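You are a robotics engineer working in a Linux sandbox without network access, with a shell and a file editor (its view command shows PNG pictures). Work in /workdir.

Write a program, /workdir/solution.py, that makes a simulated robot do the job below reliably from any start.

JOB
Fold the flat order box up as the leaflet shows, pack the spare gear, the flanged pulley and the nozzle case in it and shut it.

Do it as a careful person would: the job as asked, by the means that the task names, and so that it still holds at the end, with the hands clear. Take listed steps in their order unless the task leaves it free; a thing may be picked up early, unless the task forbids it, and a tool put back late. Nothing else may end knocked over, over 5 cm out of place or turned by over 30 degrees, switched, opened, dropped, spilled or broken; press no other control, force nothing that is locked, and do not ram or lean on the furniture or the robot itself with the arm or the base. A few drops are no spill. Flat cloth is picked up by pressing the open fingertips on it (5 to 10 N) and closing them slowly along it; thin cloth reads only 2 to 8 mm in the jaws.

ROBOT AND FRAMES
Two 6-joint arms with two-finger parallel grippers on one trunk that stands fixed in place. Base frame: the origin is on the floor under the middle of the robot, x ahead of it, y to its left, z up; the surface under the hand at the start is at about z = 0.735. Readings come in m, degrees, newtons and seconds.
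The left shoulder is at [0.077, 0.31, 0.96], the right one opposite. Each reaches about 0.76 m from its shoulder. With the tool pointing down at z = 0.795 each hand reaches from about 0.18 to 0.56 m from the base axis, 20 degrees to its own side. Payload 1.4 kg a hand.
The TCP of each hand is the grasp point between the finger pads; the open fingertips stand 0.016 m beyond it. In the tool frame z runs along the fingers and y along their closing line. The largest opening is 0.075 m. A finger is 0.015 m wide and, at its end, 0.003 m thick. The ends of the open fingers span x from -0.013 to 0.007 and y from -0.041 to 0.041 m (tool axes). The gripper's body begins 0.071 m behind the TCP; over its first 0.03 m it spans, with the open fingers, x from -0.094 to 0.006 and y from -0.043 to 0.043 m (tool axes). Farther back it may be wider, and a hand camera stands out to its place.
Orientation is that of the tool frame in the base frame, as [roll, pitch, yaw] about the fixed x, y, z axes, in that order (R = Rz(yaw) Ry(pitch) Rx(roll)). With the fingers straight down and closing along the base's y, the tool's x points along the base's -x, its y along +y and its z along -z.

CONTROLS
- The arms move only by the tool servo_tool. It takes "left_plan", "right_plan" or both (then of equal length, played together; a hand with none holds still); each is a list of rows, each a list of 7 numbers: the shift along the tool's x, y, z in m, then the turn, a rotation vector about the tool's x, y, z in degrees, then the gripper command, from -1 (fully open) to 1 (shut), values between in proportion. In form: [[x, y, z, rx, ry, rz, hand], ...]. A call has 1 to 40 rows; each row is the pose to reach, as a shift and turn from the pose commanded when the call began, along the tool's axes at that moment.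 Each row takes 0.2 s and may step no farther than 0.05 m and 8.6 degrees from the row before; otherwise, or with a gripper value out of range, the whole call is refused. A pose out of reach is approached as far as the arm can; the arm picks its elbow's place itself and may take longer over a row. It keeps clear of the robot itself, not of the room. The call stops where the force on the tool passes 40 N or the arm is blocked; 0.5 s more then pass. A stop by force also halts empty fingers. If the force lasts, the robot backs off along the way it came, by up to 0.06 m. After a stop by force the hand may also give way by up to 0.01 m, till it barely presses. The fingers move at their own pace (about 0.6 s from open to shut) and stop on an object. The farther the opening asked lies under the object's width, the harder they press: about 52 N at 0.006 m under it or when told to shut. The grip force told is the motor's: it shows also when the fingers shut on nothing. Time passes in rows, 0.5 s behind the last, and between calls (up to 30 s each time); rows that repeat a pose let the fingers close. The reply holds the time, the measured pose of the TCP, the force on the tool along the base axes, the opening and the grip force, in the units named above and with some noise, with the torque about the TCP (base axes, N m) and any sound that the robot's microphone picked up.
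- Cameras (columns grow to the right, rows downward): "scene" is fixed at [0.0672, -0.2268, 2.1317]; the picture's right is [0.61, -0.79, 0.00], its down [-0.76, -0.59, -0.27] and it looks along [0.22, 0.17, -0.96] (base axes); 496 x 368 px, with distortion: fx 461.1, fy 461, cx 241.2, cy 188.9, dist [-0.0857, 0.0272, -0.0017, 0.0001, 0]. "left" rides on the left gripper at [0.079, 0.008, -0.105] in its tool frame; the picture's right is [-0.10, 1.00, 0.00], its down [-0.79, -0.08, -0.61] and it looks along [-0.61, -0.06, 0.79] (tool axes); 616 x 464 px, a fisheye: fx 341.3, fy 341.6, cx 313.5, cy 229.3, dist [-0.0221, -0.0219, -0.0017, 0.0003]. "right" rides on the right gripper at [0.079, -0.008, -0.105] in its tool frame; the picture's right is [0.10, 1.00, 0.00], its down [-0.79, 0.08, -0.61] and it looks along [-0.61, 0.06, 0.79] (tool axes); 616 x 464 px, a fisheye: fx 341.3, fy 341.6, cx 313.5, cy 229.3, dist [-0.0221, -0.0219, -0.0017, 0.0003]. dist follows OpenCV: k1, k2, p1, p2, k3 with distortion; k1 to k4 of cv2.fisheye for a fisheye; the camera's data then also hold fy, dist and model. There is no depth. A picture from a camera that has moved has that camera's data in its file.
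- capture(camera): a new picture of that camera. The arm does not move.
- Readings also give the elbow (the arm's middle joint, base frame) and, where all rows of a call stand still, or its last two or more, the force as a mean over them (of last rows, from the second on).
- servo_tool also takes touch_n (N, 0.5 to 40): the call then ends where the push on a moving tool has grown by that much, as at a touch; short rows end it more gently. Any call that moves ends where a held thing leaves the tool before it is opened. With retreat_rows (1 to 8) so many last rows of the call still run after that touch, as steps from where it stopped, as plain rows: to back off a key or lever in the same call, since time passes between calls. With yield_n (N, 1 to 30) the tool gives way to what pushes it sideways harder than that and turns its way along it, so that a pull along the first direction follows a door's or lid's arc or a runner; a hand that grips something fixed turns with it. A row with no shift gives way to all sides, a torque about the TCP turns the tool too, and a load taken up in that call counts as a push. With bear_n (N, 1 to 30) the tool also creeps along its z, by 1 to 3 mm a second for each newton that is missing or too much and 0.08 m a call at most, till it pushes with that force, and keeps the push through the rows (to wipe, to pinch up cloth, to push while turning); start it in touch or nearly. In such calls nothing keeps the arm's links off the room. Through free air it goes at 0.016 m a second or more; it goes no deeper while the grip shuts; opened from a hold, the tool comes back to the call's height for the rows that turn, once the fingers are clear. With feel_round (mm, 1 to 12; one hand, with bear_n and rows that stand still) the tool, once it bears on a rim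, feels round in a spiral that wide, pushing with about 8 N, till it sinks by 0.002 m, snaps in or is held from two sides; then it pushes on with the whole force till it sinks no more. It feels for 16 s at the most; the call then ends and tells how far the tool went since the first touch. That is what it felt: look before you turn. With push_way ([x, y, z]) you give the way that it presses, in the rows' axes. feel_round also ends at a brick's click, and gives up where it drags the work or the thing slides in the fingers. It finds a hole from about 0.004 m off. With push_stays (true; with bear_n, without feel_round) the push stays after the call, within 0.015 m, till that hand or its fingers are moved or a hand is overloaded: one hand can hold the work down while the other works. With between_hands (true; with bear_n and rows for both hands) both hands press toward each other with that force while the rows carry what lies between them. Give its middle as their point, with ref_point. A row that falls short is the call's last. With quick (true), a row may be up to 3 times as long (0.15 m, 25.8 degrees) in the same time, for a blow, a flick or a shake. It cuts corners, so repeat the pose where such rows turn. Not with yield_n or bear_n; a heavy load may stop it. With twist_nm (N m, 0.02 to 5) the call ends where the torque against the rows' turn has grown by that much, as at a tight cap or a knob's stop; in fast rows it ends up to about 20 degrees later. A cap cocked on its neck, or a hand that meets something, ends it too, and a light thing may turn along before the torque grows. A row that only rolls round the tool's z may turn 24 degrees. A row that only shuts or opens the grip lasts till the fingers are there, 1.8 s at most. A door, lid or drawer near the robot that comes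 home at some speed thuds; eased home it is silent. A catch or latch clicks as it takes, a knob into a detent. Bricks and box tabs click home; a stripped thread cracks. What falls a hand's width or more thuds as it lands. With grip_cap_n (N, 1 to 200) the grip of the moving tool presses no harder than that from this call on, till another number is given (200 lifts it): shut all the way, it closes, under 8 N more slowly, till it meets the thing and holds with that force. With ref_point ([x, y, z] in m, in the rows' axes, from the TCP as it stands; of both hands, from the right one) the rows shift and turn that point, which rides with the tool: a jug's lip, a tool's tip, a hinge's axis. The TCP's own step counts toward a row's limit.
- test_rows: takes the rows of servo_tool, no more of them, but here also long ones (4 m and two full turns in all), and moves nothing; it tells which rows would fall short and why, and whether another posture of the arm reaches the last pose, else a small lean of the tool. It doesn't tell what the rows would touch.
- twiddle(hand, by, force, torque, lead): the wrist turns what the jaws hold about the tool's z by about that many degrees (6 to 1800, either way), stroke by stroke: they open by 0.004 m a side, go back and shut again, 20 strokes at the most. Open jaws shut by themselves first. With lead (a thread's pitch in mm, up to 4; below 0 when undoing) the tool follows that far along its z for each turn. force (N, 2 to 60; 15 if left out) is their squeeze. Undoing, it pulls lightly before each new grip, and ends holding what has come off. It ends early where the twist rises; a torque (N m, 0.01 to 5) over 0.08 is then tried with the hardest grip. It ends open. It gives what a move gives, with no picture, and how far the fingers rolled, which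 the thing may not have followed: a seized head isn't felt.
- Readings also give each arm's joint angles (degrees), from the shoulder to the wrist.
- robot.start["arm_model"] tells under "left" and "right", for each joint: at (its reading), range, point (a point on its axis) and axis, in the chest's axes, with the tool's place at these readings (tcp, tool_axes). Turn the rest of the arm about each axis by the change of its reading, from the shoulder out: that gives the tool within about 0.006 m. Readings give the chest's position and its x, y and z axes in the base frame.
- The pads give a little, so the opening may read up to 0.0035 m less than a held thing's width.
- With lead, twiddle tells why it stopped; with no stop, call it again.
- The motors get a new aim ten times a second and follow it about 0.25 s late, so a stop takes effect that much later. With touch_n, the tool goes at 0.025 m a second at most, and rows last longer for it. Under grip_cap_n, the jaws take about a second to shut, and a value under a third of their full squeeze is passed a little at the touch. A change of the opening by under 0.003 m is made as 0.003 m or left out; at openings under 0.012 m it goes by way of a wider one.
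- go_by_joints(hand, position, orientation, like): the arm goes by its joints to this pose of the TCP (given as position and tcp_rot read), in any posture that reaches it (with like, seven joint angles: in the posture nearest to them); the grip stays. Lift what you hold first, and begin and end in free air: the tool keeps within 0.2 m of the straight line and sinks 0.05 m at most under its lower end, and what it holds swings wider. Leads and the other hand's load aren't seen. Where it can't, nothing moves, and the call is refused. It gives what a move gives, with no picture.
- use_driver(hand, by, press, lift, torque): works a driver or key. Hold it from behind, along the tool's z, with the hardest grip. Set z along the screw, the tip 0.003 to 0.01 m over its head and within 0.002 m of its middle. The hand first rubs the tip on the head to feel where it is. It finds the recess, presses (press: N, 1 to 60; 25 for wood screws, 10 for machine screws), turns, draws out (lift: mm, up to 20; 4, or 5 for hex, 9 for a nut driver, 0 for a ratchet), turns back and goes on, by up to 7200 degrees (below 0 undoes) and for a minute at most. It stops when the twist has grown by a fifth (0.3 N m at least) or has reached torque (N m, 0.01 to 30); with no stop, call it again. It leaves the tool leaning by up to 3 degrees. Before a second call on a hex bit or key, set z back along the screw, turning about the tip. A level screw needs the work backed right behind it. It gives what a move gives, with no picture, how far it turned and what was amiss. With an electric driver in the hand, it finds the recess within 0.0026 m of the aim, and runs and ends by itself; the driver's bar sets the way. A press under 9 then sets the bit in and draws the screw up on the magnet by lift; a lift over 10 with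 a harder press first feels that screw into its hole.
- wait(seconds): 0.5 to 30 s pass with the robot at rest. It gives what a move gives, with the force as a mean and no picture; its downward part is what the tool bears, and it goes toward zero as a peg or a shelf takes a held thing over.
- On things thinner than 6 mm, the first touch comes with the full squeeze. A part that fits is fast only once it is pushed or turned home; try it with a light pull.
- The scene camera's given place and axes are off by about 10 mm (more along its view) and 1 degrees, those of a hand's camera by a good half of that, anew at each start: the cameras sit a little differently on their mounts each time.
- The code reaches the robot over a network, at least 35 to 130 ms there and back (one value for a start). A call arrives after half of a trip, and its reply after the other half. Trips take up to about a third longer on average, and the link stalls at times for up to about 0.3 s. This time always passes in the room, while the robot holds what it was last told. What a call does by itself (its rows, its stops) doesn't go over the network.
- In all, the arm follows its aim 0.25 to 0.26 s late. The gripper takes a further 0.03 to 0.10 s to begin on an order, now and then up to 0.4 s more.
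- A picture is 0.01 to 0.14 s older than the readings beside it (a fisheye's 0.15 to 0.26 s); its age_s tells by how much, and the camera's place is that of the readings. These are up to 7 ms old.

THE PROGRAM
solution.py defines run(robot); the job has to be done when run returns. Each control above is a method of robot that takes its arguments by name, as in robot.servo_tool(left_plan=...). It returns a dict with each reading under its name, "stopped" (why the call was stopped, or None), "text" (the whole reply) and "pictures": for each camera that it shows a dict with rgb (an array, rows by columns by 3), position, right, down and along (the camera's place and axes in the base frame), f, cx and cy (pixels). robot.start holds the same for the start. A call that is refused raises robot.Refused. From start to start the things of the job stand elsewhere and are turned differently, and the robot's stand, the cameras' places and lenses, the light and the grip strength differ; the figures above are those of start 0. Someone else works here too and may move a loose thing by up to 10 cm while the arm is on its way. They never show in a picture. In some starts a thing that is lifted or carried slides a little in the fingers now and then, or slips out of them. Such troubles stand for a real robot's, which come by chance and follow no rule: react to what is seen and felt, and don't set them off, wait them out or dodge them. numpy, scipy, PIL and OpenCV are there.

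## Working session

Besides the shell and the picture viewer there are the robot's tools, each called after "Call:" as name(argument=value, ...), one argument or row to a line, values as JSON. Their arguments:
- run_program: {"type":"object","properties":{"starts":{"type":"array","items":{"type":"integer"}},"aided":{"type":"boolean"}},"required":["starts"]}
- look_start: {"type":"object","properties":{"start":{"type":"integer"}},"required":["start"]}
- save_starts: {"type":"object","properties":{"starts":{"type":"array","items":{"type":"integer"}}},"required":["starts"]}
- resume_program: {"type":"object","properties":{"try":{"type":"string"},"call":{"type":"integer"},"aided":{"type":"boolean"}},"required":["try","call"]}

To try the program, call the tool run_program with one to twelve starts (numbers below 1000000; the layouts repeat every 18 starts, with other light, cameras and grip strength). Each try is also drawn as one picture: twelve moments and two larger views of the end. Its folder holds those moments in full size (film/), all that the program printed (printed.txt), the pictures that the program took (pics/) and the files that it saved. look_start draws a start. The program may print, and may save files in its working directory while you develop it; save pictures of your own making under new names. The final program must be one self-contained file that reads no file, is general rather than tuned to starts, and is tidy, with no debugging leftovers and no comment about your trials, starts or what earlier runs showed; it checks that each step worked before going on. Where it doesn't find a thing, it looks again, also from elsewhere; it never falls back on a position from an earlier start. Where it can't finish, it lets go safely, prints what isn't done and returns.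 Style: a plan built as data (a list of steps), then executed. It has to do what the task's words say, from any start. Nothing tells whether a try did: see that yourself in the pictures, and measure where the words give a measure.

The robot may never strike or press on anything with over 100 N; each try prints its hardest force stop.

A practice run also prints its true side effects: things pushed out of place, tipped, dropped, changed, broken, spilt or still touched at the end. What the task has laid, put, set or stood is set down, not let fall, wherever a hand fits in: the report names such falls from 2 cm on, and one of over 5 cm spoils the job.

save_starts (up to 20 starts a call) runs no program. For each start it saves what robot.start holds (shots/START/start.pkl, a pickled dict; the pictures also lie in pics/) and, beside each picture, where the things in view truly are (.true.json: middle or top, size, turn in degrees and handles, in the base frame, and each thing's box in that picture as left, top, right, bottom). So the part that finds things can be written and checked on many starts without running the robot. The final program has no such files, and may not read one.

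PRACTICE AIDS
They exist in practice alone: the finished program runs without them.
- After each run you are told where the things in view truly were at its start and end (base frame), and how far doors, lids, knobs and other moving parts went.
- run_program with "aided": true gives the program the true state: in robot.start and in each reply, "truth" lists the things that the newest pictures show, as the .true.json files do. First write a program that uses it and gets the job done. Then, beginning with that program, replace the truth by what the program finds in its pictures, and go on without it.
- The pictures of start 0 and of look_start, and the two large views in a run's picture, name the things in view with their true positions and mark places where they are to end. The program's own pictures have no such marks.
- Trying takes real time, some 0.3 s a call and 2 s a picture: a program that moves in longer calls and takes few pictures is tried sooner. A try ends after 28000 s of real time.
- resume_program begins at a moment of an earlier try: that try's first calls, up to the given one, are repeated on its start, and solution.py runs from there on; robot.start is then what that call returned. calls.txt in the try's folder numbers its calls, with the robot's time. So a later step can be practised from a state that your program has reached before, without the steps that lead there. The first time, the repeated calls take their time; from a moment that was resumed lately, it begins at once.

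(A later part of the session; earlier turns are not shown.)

```bash
cd /workdir && sed -n 1,330p src/4_steps.py
```

```text
# ---------------------------------------------------------------- poses on the box

SLACK = [0, 0, 0]


def sole(rot):
    """How far the lowest corner of the shut fingertips lies under the point between them."""
    return -min((rot @ [x, y, 0])[2] for x in (-0.007, 0.005) for y in (-0.0025, 0.0025))


def touch_pose(box, spot, bearing, tilt, roll=0):
    """Fingertips set down on a spot (x, y, z in the box's frame)."""
    rot = attitude(box.yaw + bearing, tilt, roll)
    return Way(box.at(spot) + Z * sole(rot), rot)


def pinch_pose(box, panel, angle, along, out, lean, flip):
    """Fingers on both faces of a panel, pointing at its crease."""
    hinge, flat, normal, axis = box.hinge(panel, along)
    outward, normal = turn(axis, angle) @ flat, turn(axis, angle) @ normal
    return Way(hinge + outward * out * MM, frame(normal * flip, turn(normal, lean) @ -outward))


def front_pose(box, point, tilt, gap, lean, force=(0, 0), moment=0):
    """Fingers astride the front wall, the inner one at a point (mm inward of the front crease, and up)."""
    across, pointing = box.way(turn(X, tilt) @ Y), box.way(turn(X, tilt) @ -Z)
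    tip = box.at([0, point[0] + PANELS['front'][1][1], point[1]]) - across * gap * MM / 2
    return Way(tip, frame(-across, turn(across, lean) @ pointing), gap * MM, box.way(np.r_[0, force]),
               box.way(-X) * moment, pace=0.006)


def tipped(box, way, angle):
    """A pose that rides with the tray as it is tipped over its front edge."""
    tilt, edge = turn(box.way(X), angle), box.at([0, -78, 0])
    return way.but(tip=edge + tilt @ (way.tip - edge), rot=tilt @ way.rot)


def wall_pose(box, press=0):
    """Fingers pinching the finished front wall."""
    return front_pose(box, (8.5, 22), 0, 10, 30).but(width=None, force=-press * Z, pace=0.02)


def flap_pose(box, angles, along, lean, flip):
    back, lid, flap = angles
    return pinch_pose(box.bent({'back': back, 'lid': lid}), 'flap', flap, along, 20, lean, flip)


# ---------------------------------------------------------------- holding and moving the box

def steady(job, hand, spot, bearing, tilt, roll=0, press=9):
    """Hold the box down with shut fingertips."""
    if job.holds.get(hand) == spot:
        return
    job.release(hand)

    def pose():
        return touch_pose(job.box, spot, bearing, tilt, roll).but(width=0)

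    job.near(hand, pose().up(0.015))
    job.move(hand, pose().but(pace=0.004), Way(force=-press * Z))
    job.holds[hand] = spot


def take_wall(job):
    """Hold the tray by its front wall with the left hand."""
    hand = job.left
    if job.holds.get(hand) != 'wall':
        job.release(hand)
        job.near(hand, wall_pose(job.box).back(0.045).but(width=0.04), height=TABLE + 0.085)
        job.move(hand, wall_pose(job.box).but(pace=0.01), Way(width=0, rows=4))
        job.holds[hand] = 'wall'
    if not 0.006 < hand.gap < 0.016:
        raise Trouble('the left hand does not hold the front wall')


def carry_tray(job, place):
    job.park(job.right)
    take_wall(job)
    box = job.box
    job.move(job.left, *[wall_pose(box.toward(place, part), 0.5).but(spin=5) for part in np.linspace(0, 1, 6)],
             wall_pose(box.toward(place), 8))
    job.expect(place=place, shift=5)


def carry_blank(job, place):
    """Pinch the raised right side and take the card to a place by it."""
    hand, panel = job.right, 'right side'
    job.park(job.left)
    job.release(hand)
    start = job.box.angle[panel]
    slope = max(start, min(start + 22, 80))

    def pose(box, angle, along, lean, flip):
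        return pinch_pose(box, panel, angle, along, 26, lean, flip).but(spin=4)

    def entry(along, lean, flip):
        way, under = pose(job.box, slope, along, lean, flip), 48 * polar(slope - job.box.angle[panel])[1] - 7
        return way.but(tip=way.tip - way.rot[:, 1] * flip * max(0, under) * MM, width=0.03, pace=0.008)

    last, *option = job.choose(
        hand, product((min(slope, start + 10), max(slope, 80)), (-40, 0, 40), range(-30, 31, 15), (1, -1)),
        lambda last, *o: [entry(*o).back(0.04)] + [pose(job.box.toward(place, part), slope + (last - slope) * part, *o)
                                                   for part in (0, 0.5, 1)],
        cost=lambda last, along, lean, flip: 0.2 * last + 0.1 * abs(along) + 0.1 * abs(lean), enough=15)
    job.near(hand, entry(*option).back(0.04), within=0.03)
    box = job.box
    job.move(hand, entry(*option).back(0.03), settle=1)
    job.move(hand, entry(*option), Way(width=0.008, rows=2), pose(box, slope, *option).but(width=0, rows=2), Way(rows=2))
    job.holds[hand] = 'side'
    if hand.gap < 0.0015:
        raise Trouble('the right side is not in the fingers')
    job.move(hand, *[pose(box.toward(place, part), slope + (last - slope) * part, *option).but(force=-Z)
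                     for part in np.linspace(0, 1, 6)], Way(force=SLACK), settle=2)
    job.expect({panel: (last, 6)}, place, shift=5)


def slide_blank(job, place):
    """Press the fingertips on the floor and draw the flat card over the table."""
    hand = job.right
    job.park(job.left)
    job.release(hand)

    def pose(box, x, y, bearing, tilt):
        return touch_pose(box, (x, y, CARD), bearing, tilt).but(width=0.05)

    option = job.choose(hand, product((0, 40), (0, 30), range(0, 360, 30), (0, 15, 30)),
                        lambda *o: [pose(job.box.toward(place, part), *o) for part in (0, 1)],
                        cost=lambda x, y, bearing, tilt: 0.05 * (x + y) + 0.1 * tilt)
    job.near(hand, pose(job.box, *option).up(0.03), within=0.03)
    start, end = pose(job.box, *option), pose(job.box.toward(place), *option)
    pull = unit(end.tip - start.tip) * 3.5
    job.move(hand, start.up(0.005).but(pace=0.01), start.but(pace=0.003), Way(force=-9 * Z), Way(force=pull - 9 * Z),
             end.but(pace=0.01), Way(force=-9 * Z))
    job.move(hand, Way(force=SLACK), end.up(0.07))
    job.expect(place=place, shift=8)
    job.look(hand)


# ---------------------------------------------------------------- sides and ears

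def rise(box, panel):
    return box.angle[panel] + (box.angle['inner'] if panel == 'top' else 0)


def prise(job, panel):
    """Start a panel off the table: one finger pins the card, the other grips the panel's edge, and the hand rocks."""
    hand, press, rock = job.right, 22, 33
    length, spots, inset = (53.2, (-18, 18), 2.5) if panel == 'top' else (48, (-45, 0, 45), 0)
    job.park(job.left)
    job.release(hand)
    start = np.radians(max(0, rise(job.box, panel)))
    behind = 69 - length * np.cos(start)

    def pose(angle, span, along, lean, flip, push=0, share=0, draw=0):
        hinge, flat, normal, axis = job.box.hinge(panel, along)
        across, up = turn(axis, angle) @ flat, turn(axis, angle) @ normal
        pin = hinge + (normal * CARD / 2 - flat * (behind - inset)) * MM
        return Way(pin + across * span / 2, frame(across * flip, turn(across, lean) @ -up),
                   force=-push * Z - draw * flat, moment=np.cross(across * span * (share - 0.5), -push * Z))

    def span_at(angle):
        slope = np.arctan2(length * np.sin(start), behind + length * np.cos(start))
        sight = slope + np.radians(angle)
        return (behind * np.cos(sight) + np.sqrt(length ** 2 - (behind * np.sin(sight)) ** 2)) * np.cos(slope) * MM

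    option = job.choose(hand, product(spots, (-15, -8, 0, 8, 15), (1, -1)),
                        lambda *o: [pose(angle, 0.07, *o) for angle in (0, rock)],
                        cost=lambda along, lean, flip: 0.4 * abs(lean), enough=25)
    job.near(hand, pose(-2.3, OPEN, *option).up(0.015 + length * MM * np.sin(start)).but(width=OPEN))
    down = pose(-2.3, OPEN, *option)
    job.move(hand, down.up(0.005).but(pace=0.006), settle=2)
    job.move(hand, down.but(pace=0.003), pose(-2.3, OPEN, *option, 5, 0.5), pose(-2.3, OPEN, *option, press, 0.4))
    job.move(hand, Way(width=0.05), pose(-2.3, 0.068, *option, press, 0.4).but(rows=3), grip_cap_n=10)
    lead = hand.gap - span_at(0) - 0.005
    job.move(hand, *[pose(angle, span_at(angle), *option, press - 7 * max(0, 1.5 * angle / rock - 0.5), draw=4)
                     .but(width=span_at(angle) + lead, spin=9) for angle in np.linspace(0, rock, 9)])
    job.move(hand, Way(width=OPEN, force=SLACK),
             Way(hand.tip + Z * 0.05 + job.box.hinge(panel)[1] * 0.005, pose(10, 0.07, *option).rot), grip_cap_n=200)
    job.expect({'top': (12, 6), 'inner': (2, 2)} if panel == 'top' else {panel: (20 + 0.6 * np.degrees(start), 12)})
    job.glance(hand, panel)


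def fold_side(job, panel):
    """Push a side up and far over with the shut fingers, and press it there until the crease has set."""
    hand = job.right
    steady(job, job.left, (5, -105, CARD), 95, 48, -90, press=15)
    job.release(hand)

    def pose(angle, along, tilt, lean, flip, start, press=0, clear=0):
        hinge, flat, normal, axis = job.box.hinge(panel, along)
        tilt, out = tilt * np.clip((110 - angle) / 40, 0, 1), 39 if angle < 80 else 42
        outward, inner = turn(axis, angle) @ flat, turn(axis, angle) @ normal
        across, up = turn(axis, tilt) @ flat, turn(axis, tilt) @ normal
        if angle >= 90 + tilt:
            lever, tip = out, outward * out - inner * (2.5 + 1.5 * polar(angle)[1])
        else:
            lever, tip = 48, outward * 48 - inner * 1.5 + across * 3.5 - up * (48 - out)
        push = turn(axis, max(angle + 90, min(150, angle + 125))) @ flat
        moment = 0.14 * np.clip((angle - start) / (15 + 0.6 * start), 0, 1)
        return Way(hinge + (tip + across * clear) * MM, frame(across * flip, turn(across, lean) @ -up), 0,
                   push * moment / (lever * MM * (push @ inner)) + press * (turn(axis, 258) @ flat), pace=0.008)

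    start = job.box.angle[panel]
    option = job.choose(hand, product((-20, 0, 20), (-10, 0, 10), (-15, 0, 15), (1, -1)),
                        lambda *o: [pose(angle, *o, start, clear=8) for angle in (start, 90, 145)],
                        cost=lambda along, tilt, lean, flip: 0.2 * abs(tilt + 10) + 0.1 * abs(lean) + 0.05 * abs(along))
    job.near(hand, pose(start, *option, start, clear=10).up(0.03))
    start = job.box.angle[panel]
    job.move(hand, pose(start, *option, start, clear=8), settle=1)
    job.move(hand, *[pose(angle, *option, start) for angle in np.linspace(start, 138, 10)],
             pose(142, *option, start, press=7).but(rows=2))
    before, downward = hand.pose()[0], turn(job.box.hinge(panel)[3], 145) @ Z
    for _ in range(10):
        job.move(hand, pose(150, *option, start, press=21).but(rows=3))
        if (hand.pose()[0] - before) @ downward > 0.005:
            break
    job.move(hand, *[pose(angle, *option, start).but(force=SLACK, pace=0.012) for angle in (138, 120, 100, 80)],
             pose(75, *option, start).up(0.06).but(force=SLACK, pace=0.02))
    side = panel.split()[0]
    job.expect({panel: (87, 8), side + ' front ear': (-14, 6), side + ' back ear': (-14, 6)})
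    job.glance(hand, panel, side + ' front ear', side + ' back ear')


def fold_ear(job, panel, lean, flip, farthest, hold):
    """Pinch an ear from above and roll it round its crease."""
    hand, side = job.right, PANELS[panel][0]
    steady(job, job.left, *hold)
    job.release(hand)

    def pose(angle):
        box = job.box.bent({side: 91})
        axis = box.hinge(panel)[3]
        upward = np.sign(axis[2])
        way = pinch_pose(box, panel, angle, 6 * upward, 45, 0, flip)
        closing = way.rot[:, 1]
        return way.but(rot=frame(closing, turn(closing * flip, lean) @ (-axis * upward)), spin=8)

    def entry():
        start = max(-4, job.box.angle[panel])
        return start, pose(start).but(width=min(OPEN, 0.036 + 0.002 * (start - job.box.angle[panel])), pace=0.01)

    job.near(hand, entry()[1].up(0.04))
    start, way = entry()
    job.move(hand, way.up(0.03), way, Way(width=0, rows=5))
    job.move(hand, *[pose(angle) for angle in np.linspace(start, farthest, 12)])
    job.move(hand, *[pose(angle) for angle in np.linspace(farthest, 96, 6)], Way(width=0.02, rows=3),
             pose(96).up(0.055))
    job.expect({panel: (84, 10)}, loosen={side: 2})
    job.glance(hand, panel, side)


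# ---------------------------------------------------------------- the double front wall

FRONT_MOMENT, TOP_MOMENT = 0.19, 0.125


def strip_point(front, curl, out):
    """A point on the outside of the inner wall, seen along the creases, in mm from the front crease."""
    top = front + min(90, max(0.7 * curl, curl - 13))
    return ([0, CARD / 2] + 48 * polar(180 - front) + 7 * polar(180 - top) + out * polar(180 - front - curl)
            + CARD / 2 * polar(270 - front - curl))


def moment_of(lever, force):
    return (lever[1] * force[0] - lever[0] * force[1]) * MM


def pin_floor(job):
    job.release(job.left)
    steady(job, job.right, (0, 40, CARD), -102, 44, press=18)


def curl_front(job):
    """Push the inner wall up by its edge, so that it stays standing."""
    hand = job.left
    pin_floor(job)

    def path():
        def edge(curl, depth, push, tilt=20, clear=0):
            point = strip_point(0, curl, 46.2) + depth * polar(tilt - 90) - [3.3 + clear, 0]
            return front_pose(job.box, point, tilt, 0, 12, (push, 0))

        start = rise(job.box, 'top')
        rising = [edge(start, 4.5, 0, clear=8), edge(start, 4.5, 1.5)]
        rising += [edge(*row) for row in ((22, 4.5, 4.5), (35, 5, 6), (50, 6, 6), (62, 8, 5.5, 14)) if row[0] > start]
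        return rising + [front_pose(job.box, (y, z), 5, 0, 12, force) for y, z, force in (
            (-58, 36, (5, -1.5)), (-46, 34, (5, -1)), (-34, 32, (4.5, -1)), (-24, 30, (4, -1.5)),
            (-45, 32, (1.5, 0)), (-65, 32, (0, 0)), (-80, 32, (0, 0)))]

    job.near(hand, path()[0].up(0.025))
    ways = path()
    job.move(hand, ways[0].up(0.01), settle=2)
    job.move(hand, ways[0].but(pace=0.004), settle=1)
    job.move(hand, *ways[1:], Way(ways[-1].tip + Z * 0.06 - job.box.way(Y) * 0.02))
    job.expect({'top': (58, 12), 'inner': (2, 2), 'front': (0.5, 1.5)})
    job.glance(hand, 'top')


def lift_front(job):
    """Pinch the standing inner wall and draw the front wall up by it."""
    hand = job.left
    pin_floor(job)

    def path():
        start, ways = rise(job.box, 'top'), []
        for front, slope, share in ((0, start, 0), (15, start + 12, 1), (30, 82, 1), (45, 89, 1), (60, 93, 1),
                                    (78, 95, 1), (55, 92, 0.4), (38, 90, 0)):
            point = strip_point(front, slope - front, 26) - CARD / 2 * polar(270 - slope)
            spring = TOP_MOMENT * (slope - front - start) / 67
            force = polar(90 - front) * (FRONT_MOMENT * share - spring) / 0.048
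            ways.append(front_pose(job.box, point, 90 - slope, 0, 20, force,
                                   spring - moment_of(point - 48 * polar(180 - front), force)))
        return ways

    job.near(hand, path()[0].back(0.04).but(width=0.03))
    ways = path()
    job.move(hand, ways[0].but(width=0.03, pace=0.008), Way(width=0, rows=4))
    job.move(hand, *ways[1:])
    job.move(hand, Way(width=0.04, force=SLACK, rows=3), hand.way().up(0.06))
    job.expect({'front': (36, 10), 'top': (50, 10), 'inner': (2, 2)})
    job.glance(hand, 'front', 'top')


def follow(job, hand, ways, axes):
    """Go through poses one by one, and make up along some axes for what the hand fell behind at the last."""
    bias = np.zeros(3)
    for way, along in zip(ways, axes):
        job.move(hand, way.but(tip=way.tip + bias))
```

```bash
cd /workdir && sed -n 331,600p src/4_steps.py
```

```text
        bias = np.clip(bias + 0.5 * (way.tip - hand.pose()[0]), -0.01, 0.01) * along


def roll_front(job):
    """Stand the front wall up and roll the inner wall over the ears with one finger, then squeeze the two together.

    An inner wall that is already bent far over gives the finger no hold: then the other finger stands the wall up.
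    """
    hand, out, bent_over = job.left, 38, rise(job.box, 'top') > 70
    pin_floor(job)

    def by_inner_wall(front, curl):
        for now, bent in (front - 3, curl - 8), (front + 11, curl + 10), (62, 70), (72, 82), (82, 90):
            point = strip_point(now, bent, out) - [1.25 * (1 + polar(now + bent)[1]), 0]
            levers = point - [0, CARD / 2] - 51 * polar(177 - now), point
            moments = 0.14 * np.clip((bent - curl) / 45, 0, 1), FRONT_MOMENT * max(0, now - front) / 55
            force = np.linalg.solve([[moment_of(lever, axis) for axis in np.eye(2)] for lever in levers], moments)
            yield front_pose(job.box, point, 0, 48, 20, force)

    def by_outer_wall(front, _):
        yield front_pose(job.box, (62 - 50 * polar(front)[0], 35 * polar(front)[1]), 0, 75, 20)
        for now, tilt, gap in (front, 0, 75), (70, 0, 75), (90, 0, 75), (90, 25, 75), (90, 25, 48), (90, 8, 48):
            outer = [0, CARD / 2] + 35 * polar(180 - now) + CARD / 2 * polar(270 - now)
            yield front_pose(job.box, outer + gap * polar(tilt), tilt, gap, 20, (4 * (now - front) / (90 - front), 0))

    def rising():
        return list((by_outer_wall if bent_over else by_inner_wall)(job.box.angle['front'], rise(job.box, 'top')))

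    def rolling():
        for slope, push, tilt in ((5, 5, 0), (15, 8, 0), (30, 9, 0), (45, 7, -2), (60, 5, -4))[2 * bent_over:]:
            point = [7, 49.5] + out * polar(-slope) + CARD / 2 * polar(90 - slope)
            yield front_pose(job.box, point, tilt, point[0] + CARD / 2, 20, (2, -push / (1 + bent_over)))

    def squeeze(tilt, gap, push, cap):
        way = front_pose(job.box, (gap - CARD / 2, job.box.local(hand.pose()[0])[2]), tilt, gap, 20, (0, -push))
        job.move(hand, way.but(width=0, rows=6), grip_cap_n=cap)

    job.near(hand, rising()[0].up(0.04 + 0.03 * bent_over))
    first, *ways = *rising(), *rolling()
    job.move(hand, first.but(pace=0.015), settle=1)
    follow(job, hand, ways, [0] * len(ways) if bent_over else [1] * 3 + [Z] * len(ways))
    for tilt in -4, 2, 6:
        squeeze(tilt, 13, 2, 200)
        if hand.gap < 0.011:
            break
    squeeze(-3, 10, 16, 11)
    job.move(hand, Way(width=0.03, force=SLACK, rows=3), hand.way().up(0.08), grip_cap_n=200)
    job.expect({'front': (89, 8), 'top': (82, 5), 'inner': (95, 12), 'right side': (88, 3), 'left side': (88, 3),
                'right front ear': (89, 4), 'left front ear': (89, 4)})
    job.glance(hand, 'front', 'inner')


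def seat_tabs(job):
    """Press on the top of the front wall until its tabs click into the floor."""
    hand = job.left
    job.park(job.right)
    job.release(hand)

    def pose(*option):
        return touch_pose(job.box, (0, -72, 52), *option).but(width=0)

    option = job.choose(hand, product((0, 180), (0, 10, 20), (-90, 90)), lambda *o: [pose(*o)],
                        cost=lambda bearing, tilt, roll: 0.3 * tilt)
    job.near(hand, pose(*option).up(0.02))
    job.move(hand, pose(*option).up(0.008), settle=2)
    job.move(hand, pose(*option).but(pace=0.004), Way(force=-15 * Z, rows=5), Way(force=-25 * Z, rows=4), Way(rows=2))
    job.move(hand, Way(force=SLACK), pose(*option).up(0.04))
    job.locked = job.clicks >= 2
    if job.locked:
        job.expect({'front': (89.5, 0.5), 'top': (90, 0.5), 'inner': (89, 0.5)})


# ---------------------------------------------------------------- the lid

def lid_angles(box):
    return np.array([box.angle[name] for name in ('back', 'lid', 'flap')])


def behind_lid(box, way):
    """A pose drawn back so far that the hand can come down to it behind the standing lid."""
    rear = box.local(box.corners())[:, 1].max() - box.local(way.tip)[1]
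    return way.but(tip=way.tip + box.way(Y) * max(0.075, rear * MM + 0.03 + way.width / 2) + Z * 0.04)


def raise_lid(job):
    """Tip the tray to get the lid off the table, pinch the flap and set the creases of the back wall and the lid."""
    left, right, tip = job.left, job.right, 32
    path = ((92, 4, -6), (0, -1.5, 2)), ((23, 74, -14), (0, -1, -6)), ((45, 36, 0), SLACK)
    job.park(right)
    take_wall(job)
    box = job.box
    option = job.choose(right, product((0, 25, 50), (-45, -30, -15, 0), (1, -1)),
                        lambda *o: [tipped(box, flap_pose(box, (0, 0, 15), *o), tip).back(0.04)]
                        + [flap_pose(box, angles, *o) for angles, _ in path],
                        cost=lambda along, lean, flip: 0.1 * abs(lean))
    entry = tipped(box, flap_pose(box, (0, 0, 12), *option), tip - 2).but(width=0.07, pace=0.01)
    job.travel(right, entry.back(0.045), TABLE + 0.085)
    job.move(left, tipped(box, wall_pose(box), tip).but(spin=4), settle=1)
    job.move(right, entry, Way(width=0, rows=4))
    parts = np.linspace(0, 1, 8)
    job.both([tipped(box, wall_pose(box, 5 * part ** 2), tip * (1 - part)) for part in parts],
             [tipped(box, flap_pose(box, (45 * part, 0, 12 * (1 - part)), *option), (tip - 2) * (1 - part))
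              .but(spin=9, pace=0.04) for part in parts])
    now = (45, 0, 0)
    for angles, force in path:
        job.move(right, *[flap_pose(box, step, *option).but(force=push) for step, push in
                          zip(between(now, angles, 5), between(right.force[:3], box.way(force), 5))])
        now = angles
    job.move(right, Way(width=0.04, rows=3), right.way().up(0.05))
    job.expect({'back': (32, 8), 'lid': (35, 8), 'flap': (0, 5)})
    job.glance(right, 'back', 'lid')


def set_back(job):
    """Push the back wall upright from behind, so that it stays standing steeper."""
    hand = job.right
    take_wall(job)

    def pose(back, lid, tilt, press=0):
        box = job.box.bent({'back': back, 'lid': lid})
        return Way(box.at([0, 133, -1], 'lid'), attitude(box.yaw - 90, tilt, 90), 0,
                   box.way(np.r_[0, polar(back + 100)]) * press, pace=0.006)

    job.near(hand, behind_lid(job.box, pose(*lid_angles(job.box)[:2], 58)), within=0.02)
    behind, (back, lid, _) = job.box.way(Y), lid_angles(job.box)
    ways = [pose(back + (92 - back) * part, lid + 8 * part, 58 - 8 * part, 5 * part) for part in np.linspace(0, 1, 6)]
    job.move(hand, Way(ways[0].tip + behind * 0.012), settle=1)
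    job.both([Way(rows=4), Way(force=behind * 4 - 8 * Z, rows=8)], ways + [Way(rows=6)])
    job.both([Way(force=-8 * Z, rows=4)], [way.but(force=SLACK, pace=0.012) for way in ways[:1:-1]]
             + [behind_lid(job.box, ways[0]).but(pace=0.02)])
    job.expect({'back': (50, 8), 'lid': (lid + 3, 6), 'right back ear': (86, 2), 'left back ear': (86, 2)})
    job.glance(hand, 'back', 'lid')


def fold_wing(job, panel):
    """Pinch a wing of the standing lid from above and roll it round its crease."""
    hand = job.right
    take_wall(job)

    def pose(angle, lean, flip):
        axis = job.box.hinge(panel)[3]
        upward = np.sign(axis @ job.box.way(Y, 'lid'))
        way = pinch_pose(job.box, panel, angle, 34 * upward, 28, 0, flip)
        closing = way.rot[:, 1]
        return way.but(rot=frame(closing, turn(closing * flip, lean * upward) @ (-axis * upward)), spin=8)

    start = job.box.angle[panel]
    option = job.choose(hand, product((0, 8, 15), (1, -1)),
                        lambda *o: [pose(start, *o).back(0.06)] + [pose(angle, *o) for angle in (start, 80, 158)],
                        cost=lambda lean, flip: -0.2 * lean, enough=15)
    job.near(hand, pose(start, *option).back(0.045).but(width=0.06), within=0.02)
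    start = job.box.angle[panel]
    job.move(hand, pose(start, *option).but(pace=0.01), Way(width=0, rows=4))
    job.move(hand, *[pose(angle, *option) for angle in np.linspace(start, 158, 13)])
    job.move(hand, *[pose(angle, *option) for angle in np.linspace(158, 93, 6)], Way(width=0.015, rows=3),
             pose(93, *option).up(0.055))
    job.expect({panel: (78, 12)}, loosen={'back': 3, 'lid': 3})
    job.glance(hand, panel)


def nip_wing(job, panel):
    """Push a wing flat against the lid and nip the two together, so that it stays folded past square."""
    hand = job.right
    take_wall(job)

    def path():
        hinge, flat, normal, _ = job.box.hinge(panel)
        up = job.box.way(Y, 'lid')
        return [Way(hinge + (up * 35 + flat * (out + 5.5) + normal * (high - gap / 2)) * MM,
                    frame(np.cross(up, flat), -up), gap * MM, -push * flat, pace=0.006, rows=2)
                for out, high, gap, push in ((20, 29, 46, 0), (4, 29, 46, 0.5), (-8, 28, 46, 1.7), (-22, 26, 44, 2.6),
                                             (-24, 24, 25, 2.6), (-24, 14, 15, 1.5), (-24, 3, 0, 0))]

    job.near(hand, path()[0].back(0.045), within=0.02)
    ways = path()
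    job.move(hand, ways[0].but(pace=0.01), *ways[1:], Way(rows=6))
    job.move(hand, *[way.but(force=SLACK, pace=0.008) for way in ways[-2::-1]], Way(ways[0].tip + Z * 0.055))
    job.expect({panel: (93, 8)}, loosen={'back': 3, 'lid': 3})
    job.glance(hand, panel)


def fold_flap(job):
    """Pinch the flap and bend it over while the lid leans back."""
    hand, path = job.right, (((23, 19, 116), 2.5), ((35, 33, 54), 0))
    take_wall(job)

    def entry(*option):
        return flap_pose(job.box, lid_angles(job.box), *option).but(width=0.06, pace=0.01)

    option = job.choose(hand, product((-25, 0), (-55, -45, -30), (1, -1)),
                        lambda *o: [entry(*o).back(0.04), flap_pose(job.box, path[0][0], *o),
                                    flap_pose(job.box, path[1][0], *o).back(0.04)],
                        cost=lambda along, lean, flip: 0.1 * abs(lean) + 0.05 * abs(along), enough=15)
    job.near(hand, entry(*option).but(tip=entry(*option).tip + job.box.way(Y, 'flap') * 0.04), within=0.02)
    box, now = job.box, lid_angles(job.box)
    job.move(hand, entry(*option), Way(width=0, rows=4))
    for angles, pull in path:
        job.move(hand, *[flap_pose(box, step, *option).but(force=force) for step, force in zip(
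            between(now, angles, 7), between(hand.force[:3], box.way(np.r_[0, polar(42)]) * pull, 7))])
        now = angles
    job.move(hand, Way(width=0.05, rows=4), hand.way().back(0.05), hand.way().back(0.06).up(0.04))
    job.expect({'flap': (54, 10), 'back': (31, 5), 'lid': (34, 6)})
    job.glance(hand, 'lid', 'flap')


def shut_lid(job):
    """The right hand lowers the lid and braces the back wall while the left tucks the flap in."""
    left, right, span = job.left, job.right, 0.07

    def lid_pose(back, lid, press=0, brace=0):
        box = job.box.bent({'back': back, 'lid': lid})
        tilt = np.interp(back + lid, (100, 150, 160, 180), (50, 43, 38, 33))
        across, pointing = box.way(turn(X, -tilt) @ Y), box.way(turn(X, -tilt) @ -Z)
        return Way(box.at([0, 179.5, 0], 'lid') + across * (span / 2 + 0.001), frame(-across, pointing), span,
                   box.way(Z, 'lid') * press - box.way(Y) * brace, pace=0.006)

    def nudge_pose(y, z, push=0):
        return Way(job.box.at([0, y, z]), attitude(job.box.yaw + 90, 55), 0.04, job.box.way(Y) * push)

    def tuck_pose(angles, out, push=0, clear=0):
        _, y, z = job.box.local(job.box.bent(angles).at([0, 266.3 + out, 0], 'flap'))
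        aside, under = (1.5, 13) if out > 39 else (4, 5.5)
        return nudge_pose(y - aside - clear, max(57, z - under), push).but(pace=0.005, rows=2)

    job.release(left)
    job.near(left, nudge_pose(-105, 45), height=TABLE + 0.085)
    job.move(left, nudge_pose(-95, 32), nudge_pose(-81, 32).but(pace=0.005))
    job.near(right, behind_lid(job.box, lid_pose(*lid_angles(job.box)[:2])), height=TABLE + 0.15, within=0.02)
    behind, (back, lid, flap) = job.box.way(Y), lid_angles(job.box)
    job.move(right, Way(lid_pose(back, lid).tip + behind * 0.015), settle=1)
    job.move(right, *[lid_pose(back + (89 - back) * part, lid + (59 - lid) * part ** 2, 2.7 * part)
                      for part in np.linspace(0, 1, 5)])
    job.move(left, nudge_pose(-125, 40), nudge_pose(-140, 80))
    job.expect({'back': (87, 3), 'lid': (66, 6), 'right back ear': (89, 1), 'left back ear': (89, 1)}, shift=4)
    job.look(left)
    job.move(left, tuck_pose({}, 39.2, clear=12).but(pace=0.015), settle=1)
    for angle, push in (flap + 10, 1.5), (90, 3), (115, 3.5), (135, 5), (105, 1), (65, 0):
        job.both([tuck_pose({'flap': angle}, 39.2, push)], [lid_pose(89, 59, 3 + push / 2, push).but(rows=2)])
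    job.move(left, tuck_pose({'flap': 65}, 39.2, clear=15), tuck_pose({'flap': 68}, 24, clear=25).but(pace=0.015))
    job.expect({'flap': (72, 8)}, loosen={'back': 2, 'lid': 4})
    job.look(left)
    job.move(left, tuck_pose({}, 24, clear=8), settle=1)
    for angle, push in (90, 2), (110, 3.5):
        job.both([tuck_pose({'flap': angle}, 24, push)], [lid_pose(89, 60, 3, push).but(rows=2)])
    for lid, angle, press in (70, 110, 4), (76, 106, 5), (79, 104, 5.5):
        job.both([tuck_pose({'back': 89, 'lid': lid, 'flap': angle}, 23, 3)], [lid_pose(89, lid, press, 3).but(rows=3)])
    job.both([nudge_pose(-90, 62).but(pace=0.008)], [lid_pose(89, 80, 5).but(rows=3)])
    job.move(right, lid_pose(89, 83, 5).but(pace=0.003), Way(rows=2))
    job.both([nudge_pose(-130, 100)], [Way(force=SLACK), right.way().back(0.07)])
    job.expect({'back': (87, 5), 'lid': (91, 8), 'flap': (88, 5)})
    job.glance(left, 'back', 'lid')


def press_lid(job):
    """Press the lid's front edge down until it lies level with the walls."""
    hand = job.left
    job.park(job.right)

    def pose():
        return touch_pose(job.box, (0, -52, 51), 90, 20).but(width=0.05)

    job.near(hand, pose().up(0.045))
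    job.move(hand, pose().up(0.025), settle=1)
    job.move(hand, pose().but(force=-2.5 * Z, pace=0.004), Way(rows=2))
    job.move(hand, pose().up(0.05).but(force=SLACK))
    job.expect({'back': (88, 3), 'lid': (92, 5), 'flap': (88, 3)})
    job.glance(hand, 'lid', 'back')
```

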